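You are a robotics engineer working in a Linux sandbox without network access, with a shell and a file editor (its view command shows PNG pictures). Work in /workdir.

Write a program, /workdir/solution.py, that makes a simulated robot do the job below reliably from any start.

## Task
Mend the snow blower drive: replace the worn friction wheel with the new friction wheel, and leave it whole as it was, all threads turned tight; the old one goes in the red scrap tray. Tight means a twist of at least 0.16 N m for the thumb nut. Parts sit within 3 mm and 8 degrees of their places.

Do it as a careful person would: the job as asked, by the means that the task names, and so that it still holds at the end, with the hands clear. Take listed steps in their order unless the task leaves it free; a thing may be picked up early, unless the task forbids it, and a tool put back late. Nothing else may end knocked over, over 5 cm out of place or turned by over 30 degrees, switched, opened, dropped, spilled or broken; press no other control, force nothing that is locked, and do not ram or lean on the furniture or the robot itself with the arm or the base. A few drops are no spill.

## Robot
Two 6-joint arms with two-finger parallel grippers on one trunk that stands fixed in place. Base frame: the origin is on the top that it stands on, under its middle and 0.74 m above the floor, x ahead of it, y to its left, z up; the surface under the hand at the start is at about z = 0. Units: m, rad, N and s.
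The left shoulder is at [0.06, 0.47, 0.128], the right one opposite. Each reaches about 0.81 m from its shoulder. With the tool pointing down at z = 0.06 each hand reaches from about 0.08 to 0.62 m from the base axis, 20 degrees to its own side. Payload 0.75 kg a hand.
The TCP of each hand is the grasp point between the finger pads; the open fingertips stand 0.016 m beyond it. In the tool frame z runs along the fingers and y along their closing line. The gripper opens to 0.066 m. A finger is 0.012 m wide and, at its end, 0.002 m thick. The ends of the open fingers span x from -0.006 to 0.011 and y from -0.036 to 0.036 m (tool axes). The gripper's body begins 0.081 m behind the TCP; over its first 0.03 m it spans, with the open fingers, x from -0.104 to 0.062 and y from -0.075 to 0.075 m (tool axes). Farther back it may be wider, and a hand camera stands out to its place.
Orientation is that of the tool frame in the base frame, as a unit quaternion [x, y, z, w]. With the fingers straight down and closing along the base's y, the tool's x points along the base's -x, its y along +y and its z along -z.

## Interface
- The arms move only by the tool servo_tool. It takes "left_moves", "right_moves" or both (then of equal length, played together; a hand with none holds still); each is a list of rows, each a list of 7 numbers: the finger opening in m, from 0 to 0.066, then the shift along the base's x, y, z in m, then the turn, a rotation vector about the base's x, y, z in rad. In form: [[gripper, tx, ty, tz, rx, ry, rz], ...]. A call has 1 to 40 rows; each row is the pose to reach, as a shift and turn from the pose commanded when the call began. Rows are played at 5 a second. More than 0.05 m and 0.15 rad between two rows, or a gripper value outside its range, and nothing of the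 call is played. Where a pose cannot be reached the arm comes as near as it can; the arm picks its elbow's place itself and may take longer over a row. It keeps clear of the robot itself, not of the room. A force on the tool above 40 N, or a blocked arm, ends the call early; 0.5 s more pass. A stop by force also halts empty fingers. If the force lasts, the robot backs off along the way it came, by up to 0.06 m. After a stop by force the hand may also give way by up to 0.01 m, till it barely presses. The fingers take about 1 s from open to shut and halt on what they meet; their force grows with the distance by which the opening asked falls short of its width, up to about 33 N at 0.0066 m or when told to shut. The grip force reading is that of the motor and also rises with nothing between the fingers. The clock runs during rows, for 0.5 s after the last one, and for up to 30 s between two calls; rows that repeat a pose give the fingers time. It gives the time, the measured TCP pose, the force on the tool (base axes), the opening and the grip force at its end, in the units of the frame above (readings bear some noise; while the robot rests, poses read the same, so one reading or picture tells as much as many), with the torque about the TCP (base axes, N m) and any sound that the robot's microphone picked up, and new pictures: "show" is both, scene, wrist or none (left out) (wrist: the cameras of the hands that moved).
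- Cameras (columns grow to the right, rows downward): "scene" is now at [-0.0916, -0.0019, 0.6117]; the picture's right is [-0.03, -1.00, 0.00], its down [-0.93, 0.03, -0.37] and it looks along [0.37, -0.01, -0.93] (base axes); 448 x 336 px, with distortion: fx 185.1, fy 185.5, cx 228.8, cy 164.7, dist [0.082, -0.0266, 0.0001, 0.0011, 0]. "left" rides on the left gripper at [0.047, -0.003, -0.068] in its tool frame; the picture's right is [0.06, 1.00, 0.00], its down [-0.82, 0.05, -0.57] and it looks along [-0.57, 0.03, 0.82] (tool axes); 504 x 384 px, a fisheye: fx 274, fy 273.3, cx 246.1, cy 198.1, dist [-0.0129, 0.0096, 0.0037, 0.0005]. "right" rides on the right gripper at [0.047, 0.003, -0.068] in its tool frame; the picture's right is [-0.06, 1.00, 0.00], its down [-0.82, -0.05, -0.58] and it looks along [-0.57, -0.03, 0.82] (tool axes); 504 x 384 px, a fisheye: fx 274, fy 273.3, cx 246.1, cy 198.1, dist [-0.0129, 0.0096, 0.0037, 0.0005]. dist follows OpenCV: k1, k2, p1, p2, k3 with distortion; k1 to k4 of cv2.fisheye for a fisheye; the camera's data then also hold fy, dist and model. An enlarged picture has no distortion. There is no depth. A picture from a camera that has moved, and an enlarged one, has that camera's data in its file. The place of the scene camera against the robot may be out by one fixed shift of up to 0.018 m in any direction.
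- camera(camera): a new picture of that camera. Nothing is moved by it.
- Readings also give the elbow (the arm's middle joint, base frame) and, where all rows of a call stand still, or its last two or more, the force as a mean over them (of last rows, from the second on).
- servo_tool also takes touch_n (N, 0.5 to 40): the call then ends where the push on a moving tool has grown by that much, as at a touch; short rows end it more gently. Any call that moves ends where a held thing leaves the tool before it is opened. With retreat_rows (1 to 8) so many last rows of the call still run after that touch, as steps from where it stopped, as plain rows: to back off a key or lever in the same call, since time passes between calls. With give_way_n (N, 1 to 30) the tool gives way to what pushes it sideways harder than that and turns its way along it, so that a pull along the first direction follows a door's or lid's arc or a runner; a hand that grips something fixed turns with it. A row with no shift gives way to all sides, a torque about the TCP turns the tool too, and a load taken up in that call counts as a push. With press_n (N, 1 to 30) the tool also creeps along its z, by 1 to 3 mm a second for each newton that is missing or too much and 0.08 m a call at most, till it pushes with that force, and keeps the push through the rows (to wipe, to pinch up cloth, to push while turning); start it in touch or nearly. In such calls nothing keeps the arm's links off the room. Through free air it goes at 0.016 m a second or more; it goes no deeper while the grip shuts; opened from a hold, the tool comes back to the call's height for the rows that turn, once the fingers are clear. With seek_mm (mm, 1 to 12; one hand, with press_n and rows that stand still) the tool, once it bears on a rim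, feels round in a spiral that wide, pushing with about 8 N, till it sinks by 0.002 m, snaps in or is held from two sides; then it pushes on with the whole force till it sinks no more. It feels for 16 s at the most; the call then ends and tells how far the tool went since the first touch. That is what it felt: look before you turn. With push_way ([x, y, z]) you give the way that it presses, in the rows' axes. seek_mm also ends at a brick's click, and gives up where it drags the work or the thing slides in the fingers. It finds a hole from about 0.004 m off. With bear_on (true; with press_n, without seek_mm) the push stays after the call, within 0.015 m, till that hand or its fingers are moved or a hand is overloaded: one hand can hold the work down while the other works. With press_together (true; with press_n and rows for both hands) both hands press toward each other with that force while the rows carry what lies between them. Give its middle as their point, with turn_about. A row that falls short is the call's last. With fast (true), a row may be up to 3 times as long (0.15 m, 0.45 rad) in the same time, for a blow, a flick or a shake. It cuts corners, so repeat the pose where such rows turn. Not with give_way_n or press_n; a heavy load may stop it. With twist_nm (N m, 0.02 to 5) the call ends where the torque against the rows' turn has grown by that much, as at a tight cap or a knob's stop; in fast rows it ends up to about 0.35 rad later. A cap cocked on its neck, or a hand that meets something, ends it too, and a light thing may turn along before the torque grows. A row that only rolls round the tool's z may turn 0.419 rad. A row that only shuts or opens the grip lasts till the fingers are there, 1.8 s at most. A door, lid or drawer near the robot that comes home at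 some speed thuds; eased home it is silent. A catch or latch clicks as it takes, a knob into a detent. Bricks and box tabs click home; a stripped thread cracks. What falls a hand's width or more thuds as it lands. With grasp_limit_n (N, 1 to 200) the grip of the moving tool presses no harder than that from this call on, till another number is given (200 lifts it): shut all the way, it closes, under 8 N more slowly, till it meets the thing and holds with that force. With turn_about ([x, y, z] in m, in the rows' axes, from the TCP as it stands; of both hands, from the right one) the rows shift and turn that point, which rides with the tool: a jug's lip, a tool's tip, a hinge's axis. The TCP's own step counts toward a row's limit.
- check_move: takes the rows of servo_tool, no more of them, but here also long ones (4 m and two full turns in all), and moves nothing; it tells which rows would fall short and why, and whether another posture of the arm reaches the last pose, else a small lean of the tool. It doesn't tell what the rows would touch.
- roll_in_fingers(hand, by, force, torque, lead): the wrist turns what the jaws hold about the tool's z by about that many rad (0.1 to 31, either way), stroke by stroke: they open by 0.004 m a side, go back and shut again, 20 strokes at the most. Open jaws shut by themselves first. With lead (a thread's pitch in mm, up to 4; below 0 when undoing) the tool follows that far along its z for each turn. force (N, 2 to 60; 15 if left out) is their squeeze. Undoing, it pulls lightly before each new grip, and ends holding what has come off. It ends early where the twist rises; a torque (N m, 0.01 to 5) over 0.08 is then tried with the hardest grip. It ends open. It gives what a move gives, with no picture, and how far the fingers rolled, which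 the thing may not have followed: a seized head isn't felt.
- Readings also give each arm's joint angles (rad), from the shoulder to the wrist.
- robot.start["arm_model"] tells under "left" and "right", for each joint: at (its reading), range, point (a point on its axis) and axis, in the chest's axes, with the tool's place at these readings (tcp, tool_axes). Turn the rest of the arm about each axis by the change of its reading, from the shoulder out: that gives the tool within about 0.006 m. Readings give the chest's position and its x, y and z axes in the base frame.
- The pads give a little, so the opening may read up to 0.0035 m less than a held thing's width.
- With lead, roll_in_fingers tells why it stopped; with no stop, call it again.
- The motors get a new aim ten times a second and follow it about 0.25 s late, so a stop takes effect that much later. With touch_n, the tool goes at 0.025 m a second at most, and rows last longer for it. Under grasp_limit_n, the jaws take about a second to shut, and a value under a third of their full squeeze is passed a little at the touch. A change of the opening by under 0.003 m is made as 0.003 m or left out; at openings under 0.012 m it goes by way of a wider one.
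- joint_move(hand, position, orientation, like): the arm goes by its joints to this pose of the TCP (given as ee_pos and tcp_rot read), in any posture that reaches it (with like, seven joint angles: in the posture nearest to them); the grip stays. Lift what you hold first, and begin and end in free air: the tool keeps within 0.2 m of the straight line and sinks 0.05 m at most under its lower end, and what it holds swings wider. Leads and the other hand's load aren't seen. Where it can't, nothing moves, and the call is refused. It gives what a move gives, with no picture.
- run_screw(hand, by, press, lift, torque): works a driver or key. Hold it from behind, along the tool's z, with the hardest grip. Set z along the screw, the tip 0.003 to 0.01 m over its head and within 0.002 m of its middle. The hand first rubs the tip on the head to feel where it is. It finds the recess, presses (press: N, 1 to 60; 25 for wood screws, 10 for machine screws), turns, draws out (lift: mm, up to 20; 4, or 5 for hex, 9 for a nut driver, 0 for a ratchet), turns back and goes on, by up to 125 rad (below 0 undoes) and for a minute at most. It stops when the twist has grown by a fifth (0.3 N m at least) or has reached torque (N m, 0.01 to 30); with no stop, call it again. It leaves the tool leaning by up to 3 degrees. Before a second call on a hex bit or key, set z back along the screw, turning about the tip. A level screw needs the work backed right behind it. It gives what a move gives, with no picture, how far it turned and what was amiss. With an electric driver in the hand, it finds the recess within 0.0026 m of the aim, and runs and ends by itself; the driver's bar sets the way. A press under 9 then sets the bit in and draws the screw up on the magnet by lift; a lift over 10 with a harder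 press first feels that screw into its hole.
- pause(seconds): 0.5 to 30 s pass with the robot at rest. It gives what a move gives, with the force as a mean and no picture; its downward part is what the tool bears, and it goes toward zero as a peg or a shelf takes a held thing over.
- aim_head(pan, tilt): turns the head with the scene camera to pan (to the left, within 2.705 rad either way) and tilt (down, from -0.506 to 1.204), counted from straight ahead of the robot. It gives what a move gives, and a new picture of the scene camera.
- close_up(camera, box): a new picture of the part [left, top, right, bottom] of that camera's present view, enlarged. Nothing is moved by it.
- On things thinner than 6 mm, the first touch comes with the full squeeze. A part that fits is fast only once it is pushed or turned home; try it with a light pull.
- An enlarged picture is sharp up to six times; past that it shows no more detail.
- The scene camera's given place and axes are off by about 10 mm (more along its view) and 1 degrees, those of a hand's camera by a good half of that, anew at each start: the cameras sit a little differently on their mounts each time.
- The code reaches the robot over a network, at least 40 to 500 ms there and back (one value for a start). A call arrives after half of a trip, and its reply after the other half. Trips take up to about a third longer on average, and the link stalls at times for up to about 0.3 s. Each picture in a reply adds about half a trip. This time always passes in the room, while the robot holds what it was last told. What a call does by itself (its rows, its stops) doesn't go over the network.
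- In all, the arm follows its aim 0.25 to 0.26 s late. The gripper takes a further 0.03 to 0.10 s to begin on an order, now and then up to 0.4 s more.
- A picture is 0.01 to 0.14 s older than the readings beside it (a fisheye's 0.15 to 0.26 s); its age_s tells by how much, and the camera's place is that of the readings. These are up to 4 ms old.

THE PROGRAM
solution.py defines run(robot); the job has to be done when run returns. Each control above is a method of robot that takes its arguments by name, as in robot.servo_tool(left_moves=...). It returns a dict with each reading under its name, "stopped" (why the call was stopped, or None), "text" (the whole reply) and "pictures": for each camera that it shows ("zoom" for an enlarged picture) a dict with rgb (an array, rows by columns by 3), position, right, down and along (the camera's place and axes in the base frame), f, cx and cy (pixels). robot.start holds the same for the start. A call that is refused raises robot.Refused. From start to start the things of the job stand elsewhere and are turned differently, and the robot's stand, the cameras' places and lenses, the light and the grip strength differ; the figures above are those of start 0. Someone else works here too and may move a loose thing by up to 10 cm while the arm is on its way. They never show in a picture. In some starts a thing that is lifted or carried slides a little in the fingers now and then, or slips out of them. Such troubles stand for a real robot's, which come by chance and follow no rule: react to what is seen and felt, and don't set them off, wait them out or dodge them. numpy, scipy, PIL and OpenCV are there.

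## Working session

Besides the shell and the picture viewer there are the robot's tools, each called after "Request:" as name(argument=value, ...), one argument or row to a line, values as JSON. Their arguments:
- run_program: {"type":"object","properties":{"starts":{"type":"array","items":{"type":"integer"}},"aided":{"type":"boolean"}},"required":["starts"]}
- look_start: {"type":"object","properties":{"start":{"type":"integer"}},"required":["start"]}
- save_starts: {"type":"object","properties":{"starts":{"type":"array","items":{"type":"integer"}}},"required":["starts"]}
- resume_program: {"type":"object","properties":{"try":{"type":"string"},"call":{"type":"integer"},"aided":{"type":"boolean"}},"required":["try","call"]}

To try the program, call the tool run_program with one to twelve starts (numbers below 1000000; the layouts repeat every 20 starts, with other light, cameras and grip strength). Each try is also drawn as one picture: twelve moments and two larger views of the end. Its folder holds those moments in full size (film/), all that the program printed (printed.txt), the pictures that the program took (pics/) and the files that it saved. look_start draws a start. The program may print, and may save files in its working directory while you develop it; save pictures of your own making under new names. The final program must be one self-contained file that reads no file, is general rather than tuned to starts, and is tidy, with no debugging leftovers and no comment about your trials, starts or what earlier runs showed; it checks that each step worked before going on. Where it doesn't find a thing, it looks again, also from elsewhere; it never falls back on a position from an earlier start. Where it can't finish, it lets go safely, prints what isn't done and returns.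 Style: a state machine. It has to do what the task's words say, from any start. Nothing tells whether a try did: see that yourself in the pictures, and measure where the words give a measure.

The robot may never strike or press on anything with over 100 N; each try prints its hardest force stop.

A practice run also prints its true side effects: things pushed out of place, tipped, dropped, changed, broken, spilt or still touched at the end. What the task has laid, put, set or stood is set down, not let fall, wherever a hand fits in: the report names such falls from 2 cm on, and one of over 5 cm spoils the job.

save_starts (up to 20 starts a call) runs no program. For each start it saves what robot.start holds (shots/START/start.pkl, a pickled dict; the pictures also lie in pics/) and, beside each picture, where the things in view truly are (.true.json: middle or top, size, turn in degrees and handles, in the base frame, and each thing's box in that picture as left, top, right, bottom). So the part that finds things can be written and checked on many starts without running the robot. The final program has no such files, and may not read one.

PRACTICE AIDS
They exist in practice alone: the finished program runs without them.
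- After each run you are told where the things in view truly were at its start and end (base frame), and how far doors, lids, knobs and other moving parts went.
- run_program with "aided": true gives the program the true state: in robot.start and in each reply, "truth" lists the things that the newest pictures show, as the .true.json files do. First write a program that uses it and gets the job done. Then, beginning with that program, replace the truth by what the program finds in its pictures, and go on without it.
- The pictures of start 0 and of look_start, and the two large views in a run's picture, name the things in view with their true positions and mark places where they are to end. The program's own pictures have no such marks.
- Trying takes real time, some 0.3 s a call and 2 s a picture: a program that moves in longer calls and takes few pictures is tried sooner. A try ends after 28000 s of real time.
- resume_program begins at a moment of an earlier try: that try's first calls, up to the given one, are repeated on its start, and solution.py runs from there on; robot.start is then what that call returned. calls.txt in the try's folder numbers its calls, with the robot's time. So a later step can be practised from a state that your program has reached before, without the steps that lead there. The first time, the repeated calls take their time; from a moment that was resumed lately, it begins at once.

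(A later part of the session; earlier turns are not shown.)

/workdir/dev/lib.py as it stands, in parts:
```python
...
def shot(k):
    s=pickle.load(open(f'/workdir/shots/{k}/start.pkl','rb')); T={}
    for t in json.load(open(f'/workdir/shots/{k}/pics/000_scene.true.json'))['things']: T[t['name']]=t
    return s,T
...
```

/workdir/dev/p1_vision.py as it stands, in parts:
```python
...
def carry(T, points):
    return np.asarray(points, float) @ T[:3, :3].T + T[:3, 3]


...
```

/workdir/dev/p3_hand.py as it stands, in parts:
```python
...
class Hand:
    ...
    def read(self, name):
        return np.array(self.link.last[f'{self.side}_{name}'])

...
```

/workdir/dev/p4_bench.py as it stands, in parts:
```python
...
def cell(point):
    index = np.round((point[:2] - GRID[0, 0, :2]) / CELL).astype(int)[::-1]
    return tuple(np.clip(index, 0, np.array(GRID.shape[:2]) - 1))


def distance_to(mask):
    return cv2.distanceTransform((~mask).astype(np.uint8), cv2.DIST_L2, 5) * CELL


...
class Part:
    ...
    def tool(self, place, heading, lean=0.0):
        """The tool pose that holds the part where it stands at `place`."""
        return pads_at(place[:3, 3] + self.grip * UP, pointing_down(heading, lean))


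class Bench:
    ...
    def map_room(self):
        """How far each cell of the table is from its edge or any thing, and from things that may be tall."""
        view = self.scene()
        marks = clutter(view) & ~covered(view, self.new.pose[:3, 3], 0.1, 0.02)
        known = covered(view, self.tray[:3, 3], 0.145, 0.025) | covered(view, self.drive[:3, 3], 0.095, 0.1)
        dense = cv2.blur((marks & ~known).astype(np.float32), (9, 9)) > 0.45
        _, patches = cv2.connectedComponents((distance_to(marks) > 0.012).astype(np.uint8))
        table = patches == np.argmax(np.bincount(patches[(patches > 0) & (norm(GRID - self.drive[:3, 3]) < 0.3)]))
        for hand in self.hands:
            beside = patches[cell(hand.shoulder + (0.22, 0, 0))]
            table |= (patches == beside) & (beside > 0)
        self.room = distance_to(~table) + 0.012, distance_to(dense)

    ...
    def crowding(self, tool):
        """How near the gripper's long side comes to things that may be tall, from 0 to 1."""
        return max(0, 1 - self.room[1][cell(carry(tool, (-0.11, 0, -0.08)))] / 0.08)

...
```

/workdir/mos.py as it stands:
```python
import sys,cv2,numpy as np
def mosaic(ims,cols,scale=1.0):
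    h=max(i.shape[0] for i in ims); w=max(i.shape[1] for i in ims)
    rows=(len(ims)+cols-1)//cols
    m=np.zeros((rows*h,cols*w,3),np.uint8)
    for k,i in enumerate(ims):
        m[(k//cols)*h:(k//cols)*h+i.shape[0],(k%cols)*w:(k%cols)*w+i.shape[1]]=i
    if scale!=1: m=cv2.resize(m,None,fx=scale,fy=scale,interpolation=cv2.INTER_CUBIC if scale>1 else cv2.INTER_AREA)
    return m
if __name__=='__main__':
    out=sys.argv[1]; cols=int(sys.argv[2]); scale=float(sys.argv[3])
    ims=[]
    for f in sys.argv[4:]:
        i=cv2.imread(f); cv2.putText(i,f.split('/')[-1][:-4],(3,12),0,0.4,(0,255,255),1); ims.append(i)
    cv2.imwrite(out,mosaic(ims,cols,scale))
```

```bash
        self.travel(hand, moved(hand.putting(place, heading), 0.04 * UP))
        self.see_held(hand)
        target = hand.putting(place, heading)
        hand.go(hand.eased(moved(target, 0.02 * UP)))
        if not hand.lower(moved(target, -0.02 * UP)) or hand.height > target[2, 3] + 0.014:
            raise Trouble(f'the {part.name} does not come to stand where it should')
        hand.error[2] -= (hand.tool @ part.grasp - place)[2, 3]
        hand.remember()
        part.pose = level(hand.tool @ part.grasp, place[2, 3])
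        self.release(hand, 'lying')
        hand.rise(hand.height + 0.05)

    def park(self, hand):
        """Puts the held part down at a free place on the table."""
        part = hand.held
        for place in self.free_spot(hand, part):
            headings = heading_of(hand.tool) + np.arange(-180, 180, 10) * DEG
            tools = [hand.putting(place, heading) for heading in headings]
            best = np.argmin([abs(hand.roll(tool)) + 100 * max(0, 0.02 - hand.spare(tool)) + 4 * self.crowding(tool)
                              for tool in tools])
            self.set_down(hand, place, headings[best])
            if not self.see(hand, part):
                part.state = 'lost'
                raise Trouble(f'the {part.name} does not stand where it was put')
            return
        raise Trouble(f'there is no room for the {part.name}')

    def fetch(self, part, ends, hands=None):
        """Picks a part up from the table so that it can be brought to one of `ends(hand)`.
        Gives the hand, the end and the tool's heading there."""
        for _ in range(6):
            planned = part.pose
            hand, end, tool, goal = self.plan(part, planned, ends, hands)
            above = moved(goal, UP * (CLEAR - end[2, 3]))
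            if part.holes and part.seen and end[2, 3] > 0.03 and not hand.knows(above):
                hand.opening = OPEN
                self.travel(hand, above)
                self.sight_drive(hand)
            hand.opening = OPEN
            self.travel(hand, moved(tool, 0.06 * UP))
            if not self.see(hand, part):
                part.state = 'lost'
                raise Trouble(f'the {part.name} is not where it was')
            change, first, part.seen = difference(part.pose, planned), not part.seen, True
            if norm(change[:2]) < 0.015 and not (part.holes and (first or abs(wrap(change[5], THIRD)) > 8 * DEG)):
                break
        else:
            raise Trouble(f'the {part.name} does not stay in its place')
        hand.opening = part.opening
        for height in (0.025, 0.0):
            aimed = part.pose
            hand.go(pads_at(aimed[:3, 3] + (part.grip + height) * UP, tool[:3, :3]), near=0.001, step=0.01)
            if height and (not self.see(hand, part) or norm((part.pose - aimed)[:2, 3]) > 0.008):
                raise Trouble(f'the {part.name} has moved')
        self.clasp(hand, part, part.pose)
        hand.rise(hand.height + 0.03)
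        self.see_held(hand)
        return hand, end, heading_of(goal)

    def aim(self, hand, place, heading, height):
        """Holds the part upright at a height over a place on the drive, after a look at both."""
        part, period = hand.held, THIRD if hand.held.holes else None
        above = moved(place, UP * (height - place[2, 3]))
        self.travel(hand, hand.putting(above, heading, period), near=0.002)
        view = self.see_held(hand)
        if not part.holes:
            self.sight_drive(hand, view)
        hand.go(hand.putting(above, heading, period), near=0.0007, step=0.01)
        return hand.putting(place, heading, period)

    def feel_in(self, hand, target, rim, tries):
        """Lowers the held part toward a tool pose until it gets more than half way past `rim`, the tool's height
        at which it would bear on a rim; else it is lifted and tried at the next offset."""
        centre = carry(target, hand.held.grasp[:3, 3])
        for shift, yaw in tries:
            aimed = flat(centre + shift, yaw) @ pose(None, -centre) @ target
            hand.go(moved(aimed, UP * (rim + 0.003 - aimed[2, 3])), near=0.0006, step=0.006)
            hand.lower(moved(aimed, -0.006 * UP))
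            note('feel', hand, target, rim, shift, yaw)
            if hand.height < (rim + target[2, 3]) / 2:
                return
        raise Trouble(f'the {hand.held.name} does not go on')

    def mount_disc(self, part):
        """Brings a wheel or the plate down over the shaft and the studs."""
        seats = [self.seat(part) @ flat((0, 0, 0), k * THIRD) for k in range(3)]
        hand, seat, heading = self.fetch(part, lambda hand: seats)
        self.aim(hand, seat, heading, CLEAR)
        target = self.aim(hand, seat, heading, 0.125)
        offset = target[2, 3] - seat[2, 3]
        self.feel_in(hand, moved(target, UP * (0.082 - seat[2, 3])), 0.12 + offset, around(0.002))
        yaws = np.array([0, 1, -1, 2, -2, 3, -3, 4, -4, 5, -5]) * 1.3 * DEG
        self.feel_in(hand, target, 0.071 + offset, [(np.zeros(3), yaw) for yaw in yaws])
        if hand.height > target[2, 3] + 0.004:
            raise Trouble(f'the {part.name} does not go down to its seat')
        self.release(hand, 'fitted')
        hand.rise(CLEAR + 0.02)

    # thumb nuts

    def stroke(self, hand, nut):
        """The headings between which a hand turns a nut, with its fingers clear of the shaft."""
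        seat, options = self.seat(nut), []
        outward = np.arctan2(*(seat - self.drive)[1::-1, 3])
        for middle in (outward, outward + np.pi):
            tool = nut.tool(seat, middle)
            roll = hand.roll(tool) - hand.error[5]
            low, high = np.clip([roll - STROKE, roll + STROKE], 0.05 - ROLL, ROLL - 0.05) - roll + middle
            options.append((3 * (low - high) + 0.1 * abs(roll) + 4 * self.crowding(tool), low, high))
        return min(options)[1:]

    def nut_hand(self, nut):
        def spare(hand):
            tool = nut.tool(self.seat(nut), self.stroke(hand, nut)[0] + 0.5)
            return min(0.015, hand.spare(tool, moved(tool, 0.04 * UP)))
        return max(self.hands, key=spare)

    def straddle(self, hand, nut, start, end):
        """Puts the open fingers round a nut at the heading `start`; gives that tool pose for a seated nut."""
        hand.opening = NUT_OPEN
        tool, other = (hand.eased(nut.tool(self.seat(nut), heading)) for heading in (start, end))
        self.travel(hand, moved(other, UP * (CLEAR + 0.02 - other[2, 3])))
        hand.spin_true(start - end)
        self.close_in(hand, tool)
        return moved(tool, -nut.raised * UP)

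    def turn_nut(self, hand, nut, home, angle, lift, **options):
        """Grips a nut and turns it by one stroke; gives the reply, and how far the tool has risen."""
        height, fix = hand.height, difference(moved(home, nut.raised * UP), hand.tool) / 2
        fix *= min(1, 0.1 / (norm(fix[3:]) + 1e-9))
        reply = hand.spin(angle, [(NUT_OPEN, *fix), (0, *fix)], lift, **options)
        note('stroke', hand, nut, fix, height)
        if abs(hand.width - nut.width) > 0.004:
            hand.grip(NUT_OPEN)
            raise Trouble('the fingers missed the thumb nut')
        return reply, hand.height - height

    def turn_back(self, hand, home, lift):
        back = wrap(heading_of(home) - heading_of(hand.tool))
        hand.spin(back, [(NUT_OPEN, 0, 0, 0, 0, 0, 0), (NUT_OPEN, 0, 0, lift, 0, 0, 0)])

    def unscrew(self, nut):
        """Turns a nut off its stud, pulling lightly after each stroke; ends holding it."""
        hand = self.nut_hand(nut)
        low, high = self.stroke(hand, nut)
        home, lead = self.straddle(hand, nut, low, high), PITCH * (high - low) / (2 * np.pi)
        for _ in range(int(1.5 * THREAD / lead)):
            grasp = inverse(hand.tool) @ self.seat(nut)
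            _, risen = self.turn_nut(hand, nut, home, high - low, 0.004)
            nut.raised = min(nut.raised + lead, THREAD)
            if risen > 0.003 or hand.read('wrist_force')[2] > -2:
                before = hand.height - risen
                hand.shift(0.006 * UP)
                if hand.height > before + 0.006:
                    hand.held, nut.grasp, nut.state = nut, grasp, 'held'
                    hand.rise(hand.height + 0.02)
                    self.see_held(hand)
                    return hand
                hand.shift(-0.006 * UP)
            self.turn_back(hand, home, lead - 0.004)
        hand.grip(NUT_OPEN)
        raise Trouble('the thumb nut does not come off')

    def place_nut(self, nut):
        """Sets a nut on the tip of its stud."""
        nut.raised, nut.tight = THREAD, False
        hand, seat, heading = self.fetch(nut, lambda hand: [self.seat(nut)], [self.nut_hand(nut)])
        self.aim(hand, seat, heading, CLEAR)
        self.aim(hand, seat, heading, 0.088)
        target = self.aim(hand, seat, heading, 0.075)
        self.feel_in(hand, target, target[2, 3] + 0.0065, around(0.0012))
        self.release(hand, 'fitted', NUT_OPEN)

    def screw(self, nut):
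        """Runs a nut down until it resists with the tightening torque."""
        hand = self.nut_hand(nut)
        low, high = self.stroke(hand, nut)
        home, lead = self.straddle(hand, nut, high, low), PITCH * (high - low) / (2 * np.pi)
        for _ in range(int(1.6 * THREAD / lead)):
            slow = nut.raised < 0.6 * PITCH
            reply, _ = self.turn_nut(hand, nut, moved(home, -0.001 * UP), low - high, -0.002,
                                     step=0.06 if slow else 0.4, twist_nm=TIGHTENING)
            turned = wrap(heading_of(home) - heading_of(hand.tool))
            nut.raised = max(nut.raised - PITCH * turned / (2 * np.pi), 0)
            self.turn_back(hand, home, (0 if reply['stopped'] else 0.002) - lead)
            if reply['stopped'] and turned < 15 * DEG:
                nut.tight, nut.raised = True, 0
                return
        raise Trouble('the thumb nut does not become tight')

    def push_home(self, part):
        """Sets the bearing on the end of the shaft and pushes it home."""
        hand, seat, heading = self.fetch(part, lambda hand: [self.seat(part)])
        self.aim(hand, seat, heading, CLEAR)
        target = self.aim(hand, seat, heading, 0.124)
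        self.feel_in(hand, moved(target, 0.006 * UP), target[2, 3] + 0.0145, around(0.0012))
        hand.servo([[0, 0, 0, 0, 0, 0, 0]] * 15, press_n=25, push_way=[0, 0, -1])
        note('press', hand, target)
        self.release(hand, 'fitted')
        hand.rise(CLEAR + 0.02)


def around(step):
    """Level offsets to try: none, then two rings."""
    rings = [(radius, a) for radius, count in ((1, 6), (2, 9)) for a in np.arange(count) * 2 * np.pi / count]
    return [(step * radius * np.array([np.cos(a), np.sin(a), 0]), 0.0) for radius, a in [(0, 0)] + rings]


# ---------------------------------------------------------------- the state machine

class State(Enum):
    SURVEY = 'find the drive, the new wheel and the tray'
    PULL_BEARING = 'pull the bearing off'
    UNDO_NUTS = 'take the thumb nuts off'
    LIFT_PLATE = 'lift the clamp plate off'
    SCRAP_WHEEL = 'put the worn wheel in the scrap tray'
    FIT_WHEEL = 'put the new wheel on'
    FIT_PLATE = 'put the clamp plate on'
    SCREW_NUTS = 'screw the thumb nuts on tight'
    PUSH_BEARING = 'push the bearing home'
    INSPECT = 'check the whole'
    RECOVER = 'recover'
    GIVE_UP = 'give up'
    DONE = 'done'


class Job(Fitter):
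    """One method for each state; it gives the next one. A step that fails is taken up again after RECOVER."""

    def run(self, state=State.SURVEY):
        self.step, self.failures = state, Counter()
        while state is not State.DONE:
            if state not in (State.RECOVER, State.GIVE_UP):
                self.step = state
            note('state', self, state)
            try:
                state = getattr(self, state.name.lower())()
            except Trouble as trouble:
                print(f'While trying to {state.value}: {trouble}.')
                note('trouble', self)
                self.failures[self.step] += 1
                state = State.RECOVER if self.failures[self.step] < 1 else State.GIVE_UP

    def survey(self):
        for hand in self.hands:
            self.rest(hand)
            if not hand.calibrate():
                print('no calibration')
        self.drive = self.scan(self.drive_shape(), 0.004, np.arange(0, 120, 15) * DEG, 0.36, 'drive')
        for hand in sorted(self.hands, key=lambda hand: norm(hand.shoulder - self.drive[:3, 3])):
            self.meet_drive(hand)
        self.rest(self.busy)
        self.busy = None
        self.scan_tray()
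        self.new.pose = self.scan(NEW, 0.006, [0.0], 0.6, 'new wheel')
        self.map_room()
        return State.PULL_BEARING

    def take_off(self, part):
        if part.state == 'fitted':
            hand, _, tool, _ = self.plan(part, self.seat(part), lambda hand: self.free_spot(hand, part))
            self.lift_off(part, hand, tool)
            self.park(hand)

    def pull_bearing(self):
        self.take_off(self.bearing)
        return State.UNDO_NUTS

    def undo_nuts(self):
        for nut in self.nuts:
            if nut.state == 'fitted':
                self.park(self.unscrew(nut))
                return State.UNDO_NUTS
        return State.LIFT_PLATE

    def lift_plate(self):
        self.take_off(self.plate)
        return State.SCRAP_WHEEL

    def scrap_wheel(self):
        def ends(hand):
            return [level(self.tray, TRAY_FLOOR)]

        part = self.worn
        self.see_tray(self.plan(part, self.seat(part), ends)[0])
        hand, end, tool, goal = self.plan(part, self.seat(part), ends, [self.busy])
        self.lift_off(part, hand, tool)
        self.set_down(hand, end, heading_of(goal))
        part.state = 'scrapped'
        return State.FIT_WHEEL

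    def fit_wheel(self):
        self.mount_disc(self.new)
        return State.FIT_PLATE

    def fit_plate(self):
        self.mount_disc(self.plate)
        return State.SCREW_NUTS

    def screw_nuts(self):
        for nut in self.nuts:
            if nut.state == 'lying':
                self.place_nut(nut)
                return State.SCREW_NUTS
            if not nut.tight:
                self.screw(nut)
                return State.SCREW_NUTS
        return State.PUSH_BEARING

    def push_bearing(self):
        self.push_home(self.bearing)
        return State.INSPECT

    def inspect(self):
        hand = self.busy
        self.sight_drive(hand, self.look_at(hand, self.drive[:3, 3] + 0.09 * UP, 0.07))
        self.rest(hand)
        return State.DONE

    def recover(self):
        return self.step

    def give_up(self):
        print('Not done:', self.step.value)
        return State.DONE


def run(robot):
    Job(robot).run()
E
sed -i 's/self.raised, self.tight = 0.0, False/self.raised, self.tight, self.seen = 0.0, False, False/' p4_bench.py
mv p4_job.py old_p4_job.py
cat > dev_tail.py <<'E'


import sys, pickle, glob, traceback, time
sys.path.insert(0, '/workdir/dev')
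from devtools import Rec, extra
np.set_printoptions(precision=4, suppress=True, linewidth=200)
U6 = np.array([1e3, 1e3, 1e3, 57.3, 57.3, 57.3])
DEV = dict(r=None, base=0, views=[], job=None)
TRUE = {'bearing': 'ball bearing', 'thumb nut': 'thumb nut', 'clamp plate': 'clamp plate', 'worn wheel': 'worn friction wheel', 'new wheel': 'new friction wheel'}
def _truth(name, near=None):
    t = [(x['centre'], x['yaw'], x['tilt']) for x in DEV['job'].link.last.get('truth', []) if x['name'] == TRUE[name]]
    if near is not None and t: t = [min(t, key=lambda x: norm(np.array(x[0][:2]) - near[:2]))]
    return t
def _r(v, k=1): return str(np.round(v, k).tolist()).replace(' ', '')
def _st(h):
    L = h.link.last
    return f"F{_r(h.read('wrist_force'))} T{_r(h.read('torque'),2)} w{h.width*1e3:.1f} {(L['stopped'] or '')[:70]} {[l[:90] for l in extra(L) if not l.startswith('stopped')] or ''}"
def _flat(o):
    if isinstance(o, Part): return ('@part', DEV['job'].parts.index(o))
    if isinstance(o, Hand): return ('@hand', DEV['job'].hands.index(o))
    if isinstance(o, State): return ('@state', o.name)
    if isinstance(o, View): return ('@view', {k: v for k, v in o.__dict__.items() if k != 'cues'})
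    return o
def _dump(job, state):
    d = lambda o, skip: {k: _flat(v) for k, v in o.__dict__.items() if k not in skip}
    return dict(job=d(job, ('link', 'hands', 'parts', 'nuts', 'failures')), hands=[d(h, ('link',)) for h in job.hands], parts=[d(p, ('shape',)) for p in job.parts],
                last={k: v for k, v in job.link.last.items() if k != 'pictures'}, state=state.name)
def _restore(job, st):
    def un(v):
        if isinstance(v, tuple) and len(v) == 2 and isinstance(v[0], str):
            if v[0] == '@view':
                o = View.__new__(View); o.__dict__.update(v[1], cues={}); return o
            return {'@part': job.parts, '@hand': job.hands, '@state': State}[v[0]][v[1]]
        return v
    keep = ('radius', 'width', 'grip', 'opening', 'tag', 'holes')
    for o, d in [(job, st['job'])] + list(zip(job.hands, st['hands'])) + [(p, {k: v for k, v in d.items() if k not in keep}) for p, d in zip(job.parts, st['parts'])]:
        o.__dict__.update({k: un(v) for k, v in d.items()})
def note(kind, *a):
    n = DEV['r'].n + DEV['base']; job = DEV['job']; p = lambda *x: print(n, kind, *x)
    if kind == 'state':
        print(f'=== {n} {a[1].name} t={job.link.last["time"]:.0f} wall={time.time()-DEV["t0"]:.0f}'); pickle.dump(_dump(job, a[1]), open(f'state_{n}.pkl', 'wb'))
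    elif kind == 'trouble':
        print('   ', ' < '.join(f'{f.name}:{f.lineno}' for f in traceback.extract_tb(sys.exc_info()[2])[::-1]), _st(job.busy or job.hands[0]))
        print('   ', [(x['name'][:9], x['centre'], x['tilt']) for x in job.link.last.get('truth', []) if 'centre' in x and x['name'] in TRUE.values()])
    elif kind in ('drive', 'meet', 'see', 'holes', 'tray', 'held'):
        h, v, f = a[:3]; rec = dict(n=n, kind=kind, view={k: x for k, x in v.__dict__.items() if k not in ('cues', 'rgb')}, png=cv2.imencode('.png', v.rgb)[1], side=h.side,
                                    states=[(q.state, q.raised) for q in job.parts], drive=job.drive, part=job.parts.index(a[3]) if len(a) > 3 else None)
        if f is not None:
            rec.update(pose=f.pose, edges=f.edges, hit=f.hit, guess=f.place(np.zeros(6)))
            tags = ' '.join(f'{t}:{f.share(t):.2f}' for t in sorted(set(f.edges['tag'])) if t)
            more = ''
            if kind == 'held':
                G = inverse(v.tool) @ f.pose; more = f"pad{_r((carry(G, a[3].grip*UP)-PAD)*1e3)} axis{_r(G[:2,2]*57.3)}"
            if kind in ('see', 'holes'): more = f"at{_r(f.pose[:3,3]*1e3)} yaw{yaw_of(f.pose)/DEG:.1f} {_truth(a[3].name, f.pose[:3,3])}"
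            if kind in ('drive', 'meet'): more = f"err{_r(h.error*U6)} z{h.height*1e3:.0f} hd{heading_of(h.tool)/DEG:.0f}"
            p(h.side[0], f'{f.share():.2f}', tags, 'x' + _r(f.x * U6), more)
        else: p('none')
        DEV['views'].append(rec)
    elif kind == 'go':
        m = difference(a[1], a[0].tool) * U6
        if a[2] >= 4 or VERBOSE: p(a[0].side[0], _r(a[1][:3, 3] * 1e3, 0), 'tries', a[2] + 1, 'miss', _r(m), _st(a[0]))
    elif kind == 'lower': p(_r(difference(a[0].tool, a[1]) * U6), _st(a[0]))
    elif kind == 'sag': p(_r(a[1] * 57.3), _r(a[0].sag * 57.3))
    elif kind == 'scan': p(a[0], round(a[1], 2), _r(a[2][:2, 3], 3))
    elif kind == 'plan':
        c, h, end, t0, t1 = a[2]; p(a[0].name, h.side, f'lean {a[1]/DEG:.0f} cost {c:.1f} hd {heading_of(t0)/DEG:.0f}->{heading_of(t1)/DEG:.0f} end', _r(end[:3, 3], 3))
    elif kind in ('clasp', 'release'): p(a[1].name, _r(a[0].tool[:3, 3] * 1e3), _st(a[0]), _truth(a[1].name, a[0].tool[:3, 3]))
    elif kind == 'feel': p('z over target %.1f' % ((a[0].height - a[1][2, 3]) * 1e3), 'rim %.1f' % ((a[2] - a[1][2, 3]) * 1e3), _r(a[3][:2] * 1e3), round(a[4] / DEG, 1), _truth(a[0].held.name, a[0].tool[:3, 3]))
    elif kind == 'stroke': p('%.2f' % (a[1].raised * 1e3), 'miss', _r(a[2] * 2 * U6), 'dz %.1f hd %.0f' % ((a[0].height - a[3]) * 1e3, heading_of(a[0].tool) / DEG), _st(a[0]), _truth('thumb nut', a[0].tool[:3, 3]))
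    elif kind == 'press': p(_r(difference(a[0].tool, a[1]) * U6), _st(a[0]), _truth('bearing'))
    else: p(*[_r(x, 4) if isinstance(x, np.ndarray) else x for x in a])
def run(robot):
    r = DEV['r'] = Rec(robot); DEV['t0'] = time.time(); st = None
    if RESUME:
        st = pickle.load(open(glob.glob(f'/workdir/runs/{RESUME[0]:03d}_start{RESUME[1]}/state_{RESUME[2]}.pkl')[0], 'rb')); DEV['base'] = RESUME[2]
        r.start = {**st['last'], **r.start}
    job = DEV['job'] = Job(r)
    try:
        if st: _restore(job, st)
        if 'experiment' in globals(): experiment(job)
        elif st: job.resume_state = None; job.run(State[st['state']]) if st['state'] not in ('RECOVER', 'GIVE_UP') else _go_on(job)
        else: job.run()
    finally:
        for _, _, o in r.log:
            if o is not r.log[0][2] and 'scene' not in o.get('pictures', {}): o['pictures'] = {}
        r.save(); pickle.dump(DEV['views'], open('views.pkl', 'wb'))
def _go_on(job):
    job.failures = Counter(); job.run(job.recover())
E
cat > build.sh <<'E'
#!/bin/bash
# build.sh [resume tuple] [extra files]
cd /workdir/dev; R=${1:-None}; shift
(cat p1_vision.py p2_parts.py p3_hand.py p4_bench.py p5_job.py dev_tail.py "$@"; echo "RESUME = $R"; echo "VERBOSE = ${VERBOSE:-0}") > ../solution.py; python3 -m py_compile ../solution.py
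E
cat > lib.py <<'E'
import sys,pickle,json,glob,time; sys.path.insert(0,'/workdir'); sys.path.insert(0,'/workdir/dev')
from mos import mosaic
def note(*a): pass
for _f in ('p1_vision.py','p2_parts.py','p3_hand.py','p4_bench.py','p5_job.py'): exec(compile(open('/workdir/dev/'+_f).read(),_f,'exec'))
np.set_printoptions(precision=4,suppress=True,linewidth=170)
def folder(run,start="*"): return glob.glob(f'/workdir/runs/{run:03d}_start{start}')[0]
def load(run,start="*"): return pickle.load(open(folder(run,start)+'/log.pkl','rb'))
def views(run,start="*"):
    V=pickle.load(open(folder(run,start)+'/views.pkl','rb'))
    for r in V:
        v=View.__new__(View); v.__dict__.update(r['view'],cues={},rgb=cv2.imdecode(r['png'],1)); r['v']=v
    return V
def shot(k):
    s=pickle.load(open(f'/workdir/shots/{k}/start.pkl','rb')); T={}
    for t in json.load(open(f'/workdir/shots/{k}/pics/000_scene.true.json'))['things']: T[t['name']]=t
    return s,T
def dots(view,e,hit,T,im=None):
    im=view.rgb[...,::-1].copy() if im is None else im
    for u,h in zip(view.project(carry(T,e['at'])),hit): cv2.circle(im,tuple(np.round(np.clip(u,-999,999)*16).astype(int)),10,(0,255,0) if h else (255,0,255),-1,cv2.LINE_AA,4)
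    return im
def draw(view,fit=None,shape=None,T=None,im=None):
    if fit is not None: return dots(view,fit.edges,fit.hit,fit.pose,im)
    e=seen_edges(view,shape,T); return dots(view,e,np.ones(len(e),bool),T,im)
def label(im,t): cv2.putText(im,str(t),(3,12),0,0.45,(0,255,255),1); return im
def save(ims,cols,scale=1): cv2.imwrite('/workdir/pics/m.png',mosaic(ims,cols,scale))
U6=np.array([1e3,1e3,1e3,57.3,57.3,57.3])
E
cat > sv.py <<'E'
# sv.py cols scale run:start:n[,n...] ...   overlays of the fits
from lib import *
import os
if os.path.exists('/workdir/pics/m.png'): os.remove('/workdir/pics/m.png')
ims=[]
for a in sys.argv[3:]:
    run,st,ns=a.split(':'); V=views(int(run),st)
    for n in ns.split(','):
        raw=n.endswith('r'); n=n.rstrip('r')
        sel=[V[int(n)]] if n.startswith('-') else [r for r in V if r['n']==int(n)]
        for r in sel[-1:] if raw else sel:
            im=dots(r['v'],r['edges'],r['hit'],r['pose']) if 'pose' in r and not raw else r['v'].rgb[...,::-1].copy()
            ims.append(label(im,f"{st} {r['n']} {r['kind']}"))
save(ims,int(sys.argv[1]),float(sys.argv[2]))
E
cat > t4.py <<'E'
from lib import *
class R:
    Refused=Exception
    def __init__(s,st): s.start=st
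    def camera(s,camera): return s.start
ims=[]
for k in map(int,sys.argv[1:]):
    s,T=shot(k); j=Job(R(s)); c=lambda n:flat(np.array(T[n]['centre'])*(1,1,0))
    j.drive=c('ball bearing'); d=j.scan(j.drive_shape(),0.004,np.arange(0,120,15)*DEG,0.36,'d'); j.scene_shift=(j.drive-d)[:3,3]
    j.scan_tray(); j.new.pose=j.scan(NEW,0.006,[0.0],0.6,'n'); j.map_room(); out=[]
    t=time.time(); pts=[]
    def lean(T): return np.arccos(-T[2,2])/DEG
    for p in [j.bearing,*j.nuts,j.plate]:
        if p in j.nuts:
            h=j.nut_hand(p); lo,hi=j.stroke(h,p); e=(j.free_spot(h,p) or [np.eye(4)])[0]; out.append('%s%d/%d(%d)'%(h.side[0],(hi+lo)/2/DEG,(hi-lo)/DEG,lean(h.eased(p.tool(j.seat(p),lo)))))
        else:
            h,e,a,b=j.plan(p,j.seat(p),lambda h:j.free_spot(h,p)); out.append('%s%d(%d)'%(h.side[0],heading_of(a)/DEG,lean(a)))
        p.state,p.pose='lying',e; pts.append((e,p.radius))
    h,e,a,b=j.plan(j.worn,j.seat(j.worn),lambda h:[level(j.tray,0.004)]); out.append('W %s%d>%d(%d)'%(h.side[0],heading_of(a)/DEG,heading_of(b)/DEG,lean(a)))
    j.new.pose=flat(np.array(T['new friction wheel']['centre'])*(1,1,0),(T['new friction wheel']['yaw']+90)*DEG)
    for p in (j.new,j.plate):
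        h,e,a,b=j.plan(p,p.pose,lambda h:[j.seat(p)@flat((0,0,0),i*THIRD) for i in range(3)]); out.append('%s%d>%d(%d)'%(h.side[0],heading_of(a)/DEG,heading_of(b)/DEG,lean(a)))
    print(k,' '.join(out),'%.1fs'%(time.time()-t),'tray',((j.tray-c('red scrap tray'))[:2,3]*1e3).round())
    v=j.scene(); uv=v.project(GRID).astype(np.float32); im=cv2.remap(v.rgb[...,::-1],uv[...,0],uv[...,1],cv2.INTER_LINEAR)
    im[j.room[0]>0.049]=im[j.room[0]>0.049]*[.6,1,.6]; im[j.room[1]==0]=im[j.room[1]==0]*[.4,.4,1]
    for e,r in pts: cv2.circle(im,tuple(map(int,cell(e[:3,3])[::-1])),int(r/CELL),(255,0,0),1)
    ims.append(label(np.ascontiguousarray(im.transpose(1,0,2)[::-1,::-1]),k))
save(ims,4,1.3)
E
./build.sh; rm -f ../pics/m.png; time python3 t4.py $(seq 0 19)
```

```text
/dev/vda        252G  1.6G   80G   2% /
0 r59(0) r172/85(0) r119/99(0) r59/99(0) r100(0) W l-70>-50(18) r0>98(11) r20>20(0) 1.0s tray [12. -0.]
1 r70(0) l184/91(0) l299/99(0) r59/99(0) r100(0) W l-59>-70(0) r50>18(0) r100>100(0) 0.8s tray [ 14. -15.]
2 r59(0) r174/88(0) r119/99(0) r59/99(0) r100(0) W l-70>-59(6) r-70>93(0) r-29>90(0) 0.6s tray [ 8. -0.]
3 r90(0) r170/80(0) r119/99(0) r59/99(0) r100(0) W l-59>-50(24) r110>96(0) r0>0(0) 0.6s tray [ -6. -15.]Traceback (most recent call last):
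  File "p3_hand.py", line 50, in call
    reply = getattr(self.robot, name)(**arguments)
            ~~~~~~~^^^^^^^^^^^^^^^^^^
AttributeError: 'R' object has no attribute 'aim_head'

During handling of the above exception, another exception occurred:

Traceback (most recent call last):
  File "/workdir/dev/t4.py", line 9, in <module>
    j.drive=c('ball bearing'); d=j.scan(j.drive_shape(),0.004,np.arange(0,120,15)*DEG,0.36,'d'); j.scene_shift=(j.drive-d)[:3,3]
                                 ~~~~~~^^^^^^^^^^^^^^^^^^^^^^^^^^^^^^^^^^^^^^^^^^^^^^^^^^^^^^^^
  File "p4_bench.py", line 144, in scan
    self.link.call('aim_head', pan=pan, tilt=1.2)
    ~~~~~~~~~~~~~~^^^^^^^^^^^^^^^^^^^^^^^^^^^^^^^
  File "p3_hand.py", line 52, in call
    raise Trouble(f'{name} was refused: {refusal}')
lib.Trouble: aim_head was refused: 'R' object has no attribute 'aim_head'

real	0m27.365s
user	0m26.346s
sys	0m1.555s
```

```bash
cd /workdir/dev; sed -i 's/    def camera(s,camera): return s.start/    def camera(s,camera): return s.start\n    def aim_head(s,**k): return {}/' t4.py; rm -f ../pics/m.png; time python3 t4.py $(seq 0 19); python3 - <<'E'
from lib import *
print([shot(k)[0]['head pan, tilt'] for k in range(20)])
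E
```

```text
0 r59(0) r172/85(0) r119/99(0) r59/99(0) r100(0) W l-70>-50(18) r0>98(11) r20>20(0) 1.0s tray [12. -0.]
1 r70(0) l184/91(0) l299/99(0) r59/99(0) r100(0) W l-59>-70(0) r50>18(0) r100>100(0) 0.8s tray [ 14. -15.]
2 r59(0) r174/88(0) r119/99(0) r59/99(0) r100(0) W l-70>-59(6) r-70>93(0) r-29>90(0) 0.6s tray [ 8. -0.]
3 r90(0) r170/80(0) r119/99(0) r59/99(0) r100(0) W l-59>-50(24) r110>96(0) r0>0(0) 0.6s tray [ -6. -15.]
4 r80(0) r178/96(0) r119/99(0) r59/99(0) r100(0) W l-70>-59(0) r29>94(0) r-29>90(0) 0.6s tray [-9.  2.]
5 l-59(0) l185/88(0) l299/99(0) r59/99(0) r-140(6) W l-59>-40(0) r29>-142(6) r-29>90(6) 1.3s tray [ 16. -24.]
6 r70(0) r178/96(0) r119/99(0) r59/99(0) r100(0) W l-70>-59(0) r10>91(0) r-29>90(0) 0.7s tray [-3.  6.]
7 r70(0) l184/91(0) l299/99(0) r59/99(0) r100(0) W l-59>-70(0) r100>96(0) r100>100(0) 1.2s tray [-2.  1.]
8 r70(0) r0/100(0) r119/99(4) r59/99(0) r100(0) W l-40>-59(3) r29>91(0) r-29>90(0) 0.6s tray [  4. -12.]
9 l-59(0) l0/99(0) l299/99(0) r59/99(0) r-140(6) W l-59>-40(0) r70>-135(6) r-29>90(6) 1.6s tray [-3. -4.]
10 r70(0) r178/96(0) r119/99(0) r59/99(0) r100(0) W l-70>-50(0) r150>126(8) r-20>99(0) 0.9s tray [-6. -9.]
11 r70(0) r0/99(0) r119/99(0) r59/99(0) r100(0) W l-70>-50(0) r40>25(0) r20>20(0) 0.8s tray [-5.  2.]
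12 r59(0) r172/84(0) r119/99(0) r59/99(0) r100(0) W l-59>-50(11) r59>95(0) r0>0(0) 0.4s tray [16. -2.]
13 r70(6) l0/99(0) l299/99(0) r59/99(0) r-140(6) W l-59>-50(0) r40>-134(6) r-29>90(6) 1.6s tray [11.  1.]
14 r70(0) r174/88(0) r119/99(0) r59/99(0) r100(0) W l140>-59(6) r29>91(0) r-29>90(0) 0.6s tray [-1. 10.]
15 l-59(0) l0/99(0) l299/99(0) r59/99(0) r-140(6) W l-59>-70(0) r59>-134(6) r-29>90(6) 1.7s tray [-2. -4.]
16 r70(0) r0/99(0) r119/99(4) r59/99(0) r100(0) W l-40>-59(3) r140>106(6) r20>20(0) 0.8s tray [0. 4.]
17 r90(0) r0/99(0) r119/99(4) r59/99(0) r100(0) W l-40>-80(3) r50>96(0) r-29>90(0) 0.6s tray [-0.  2.]
18 r70(0) r0/99(0) r119/99(0) r59/99(0) r100(0) W l-70>-50(0) r0>123(6) r10>10(0) 0.8s tray [ -3. -12.]
19 r59(0) r175/90(0) r119/99(0) r59/99(0) r100(0) W l-70>-59(14) r0>93(11) r-20>99(0) 0.9s tray [-1. -1.]
[[-0.028, 1.196], [-0.005, 1.084], [0.009, 0.927], [-0.035, 1.168], [-0.131, 1.124], [0.117, 1.154], [0.042, 1.11], [-0.124, 1.051], [-0.162, 1.124], [-0.016, 1.068], [0.0, 1.159], [-0.072, 1.077], [-0.052, 1.033], [0.108, 1.066], [-0.18, 1.037], [-0.044, 1.101], [0.031, 1.201], [0.162, 1.025], [-0.162, 1.147], [-0.169, 1.134]]
real	2m23.758s
user	2m16.827s
sys	0m9.178s
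```

View /workdir/pics/m.png

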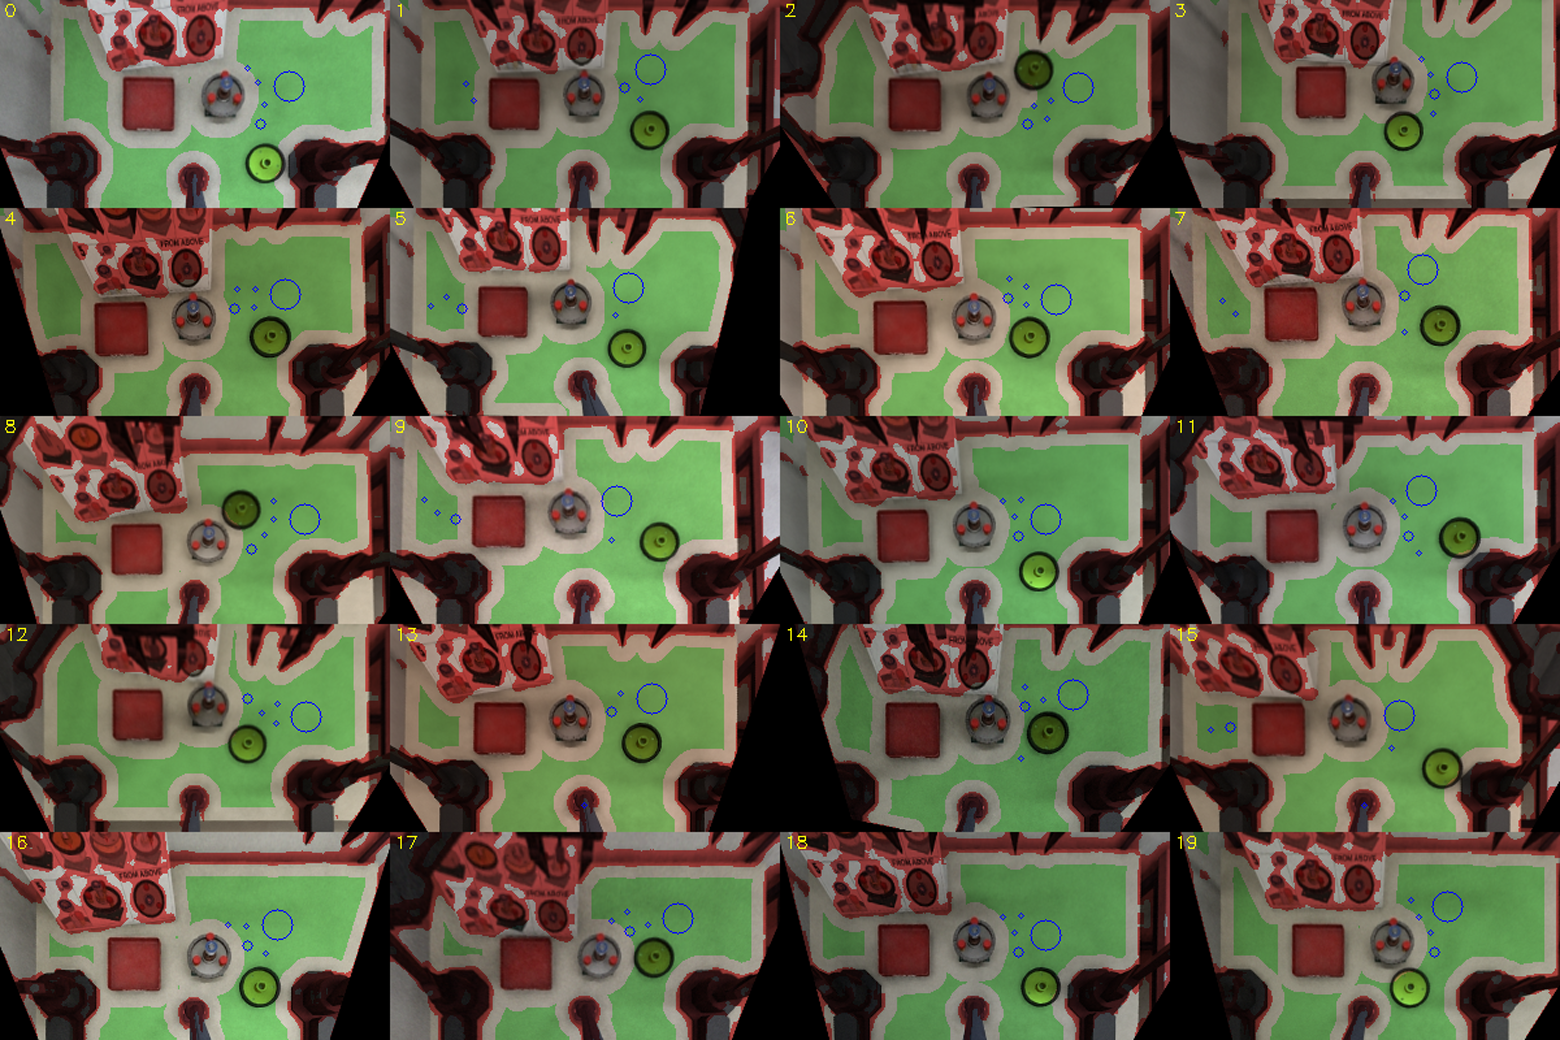

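```bash
cd /workdir/dev; python3 - <<'E'
p=open('p4_bench.py').read()
p=p.replace('''        for hand in self.hands:
            beside = patches[cell(hand.shoulder + (0.22, 0, 0))]
            table |= (patches == beside) & (beside > 0)
''','''        ahead = [patches[cell(hand.shoulder * (1, 1.04, 1) + (x, 0, 0))] for hand in self.hands for x in (0.2, 0.26)]
        table |= np.isin(patches, ahead) & (patches > 0)
''')
p=p.replace('''        dense = cv2.blur((marks & ~known).astype(np.float32), (9, 9)) > 0.45
''','''        dense = cv2.blur((marks & ~known).astype(np.float32), (9, 9)) > 0.35
        dense = distance_to(distance_to(dense) > 0.04) > 0.04
''')
p=p.replace('''        return max(0, 1 - self.room[1][cell(carry(tool, (-0.11, 0, -0.08)))] / 0.08)''','''        gap = min(self.room[1][cell(carry(tool, (-0.104, y, -0.08)))] for y in (-0.07, 0.07))
        return max(0, 1 - gap / 0.06)''')
open('p4_bench.py','w').write(p)
p=open('p5_job.py').read()
p=p.replace('''            options.append((3 * (low - high) + 0.1 * abs(roll) + 4 * self.crowding(tool), low, high))''','''            crowding = max(self.crowding(nut.tool(seat, heading)) for heading in (low, middle, high))
            options.append((3 * (low - high) + 4 * crowding + 0.5 * np.cos(middle), low, high))''')
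open('p5_job.py','w').write(p)
E
VERBOSE=1 ./build.sh; python3 t4.py 8 13 17 3 16 11
```

```text
8 r40(0) r179/99(0) r312/75(4) r59/99(0) r20(0) W l-40>-90(3) r29>91(0) r-29>90(0) 0.5s tray [  4. -12.]
13 r70(6) l185/88(0) l299/99(0) r59/99(0) r-140(6) W l-59>-80(0) r40>-134(6) r-29>90(6) 1.5s tray [11.  1.]
17 r50(0) r179/99(0) r119/99(4) r59/99(0) r-29(0) W l-40>-110(3) r50>-23(0) r-29>-29(0) 0.5s tray [-0.  2.]
3 r40(0) r170/80(0) r119/99(0) r59/99(0) r110(0) W l-59>-50(24) r10>115(0) r-10>109(0) 0.6s tray [ -6. -15.]
16 r70(0) r179/99(0) r312/75(4) r59/99(0) r20(0) W l-40>-80(3) r20>-13(6) r20>20(0) 0.6s tray [0. 4.]
11 r70(0) r178/96(0) r310/79(0) r59/99(0) r100(0) W l-70>-70(0) r40>25(0) r20>20(0) 0.6s tray [-5.  2.]
```

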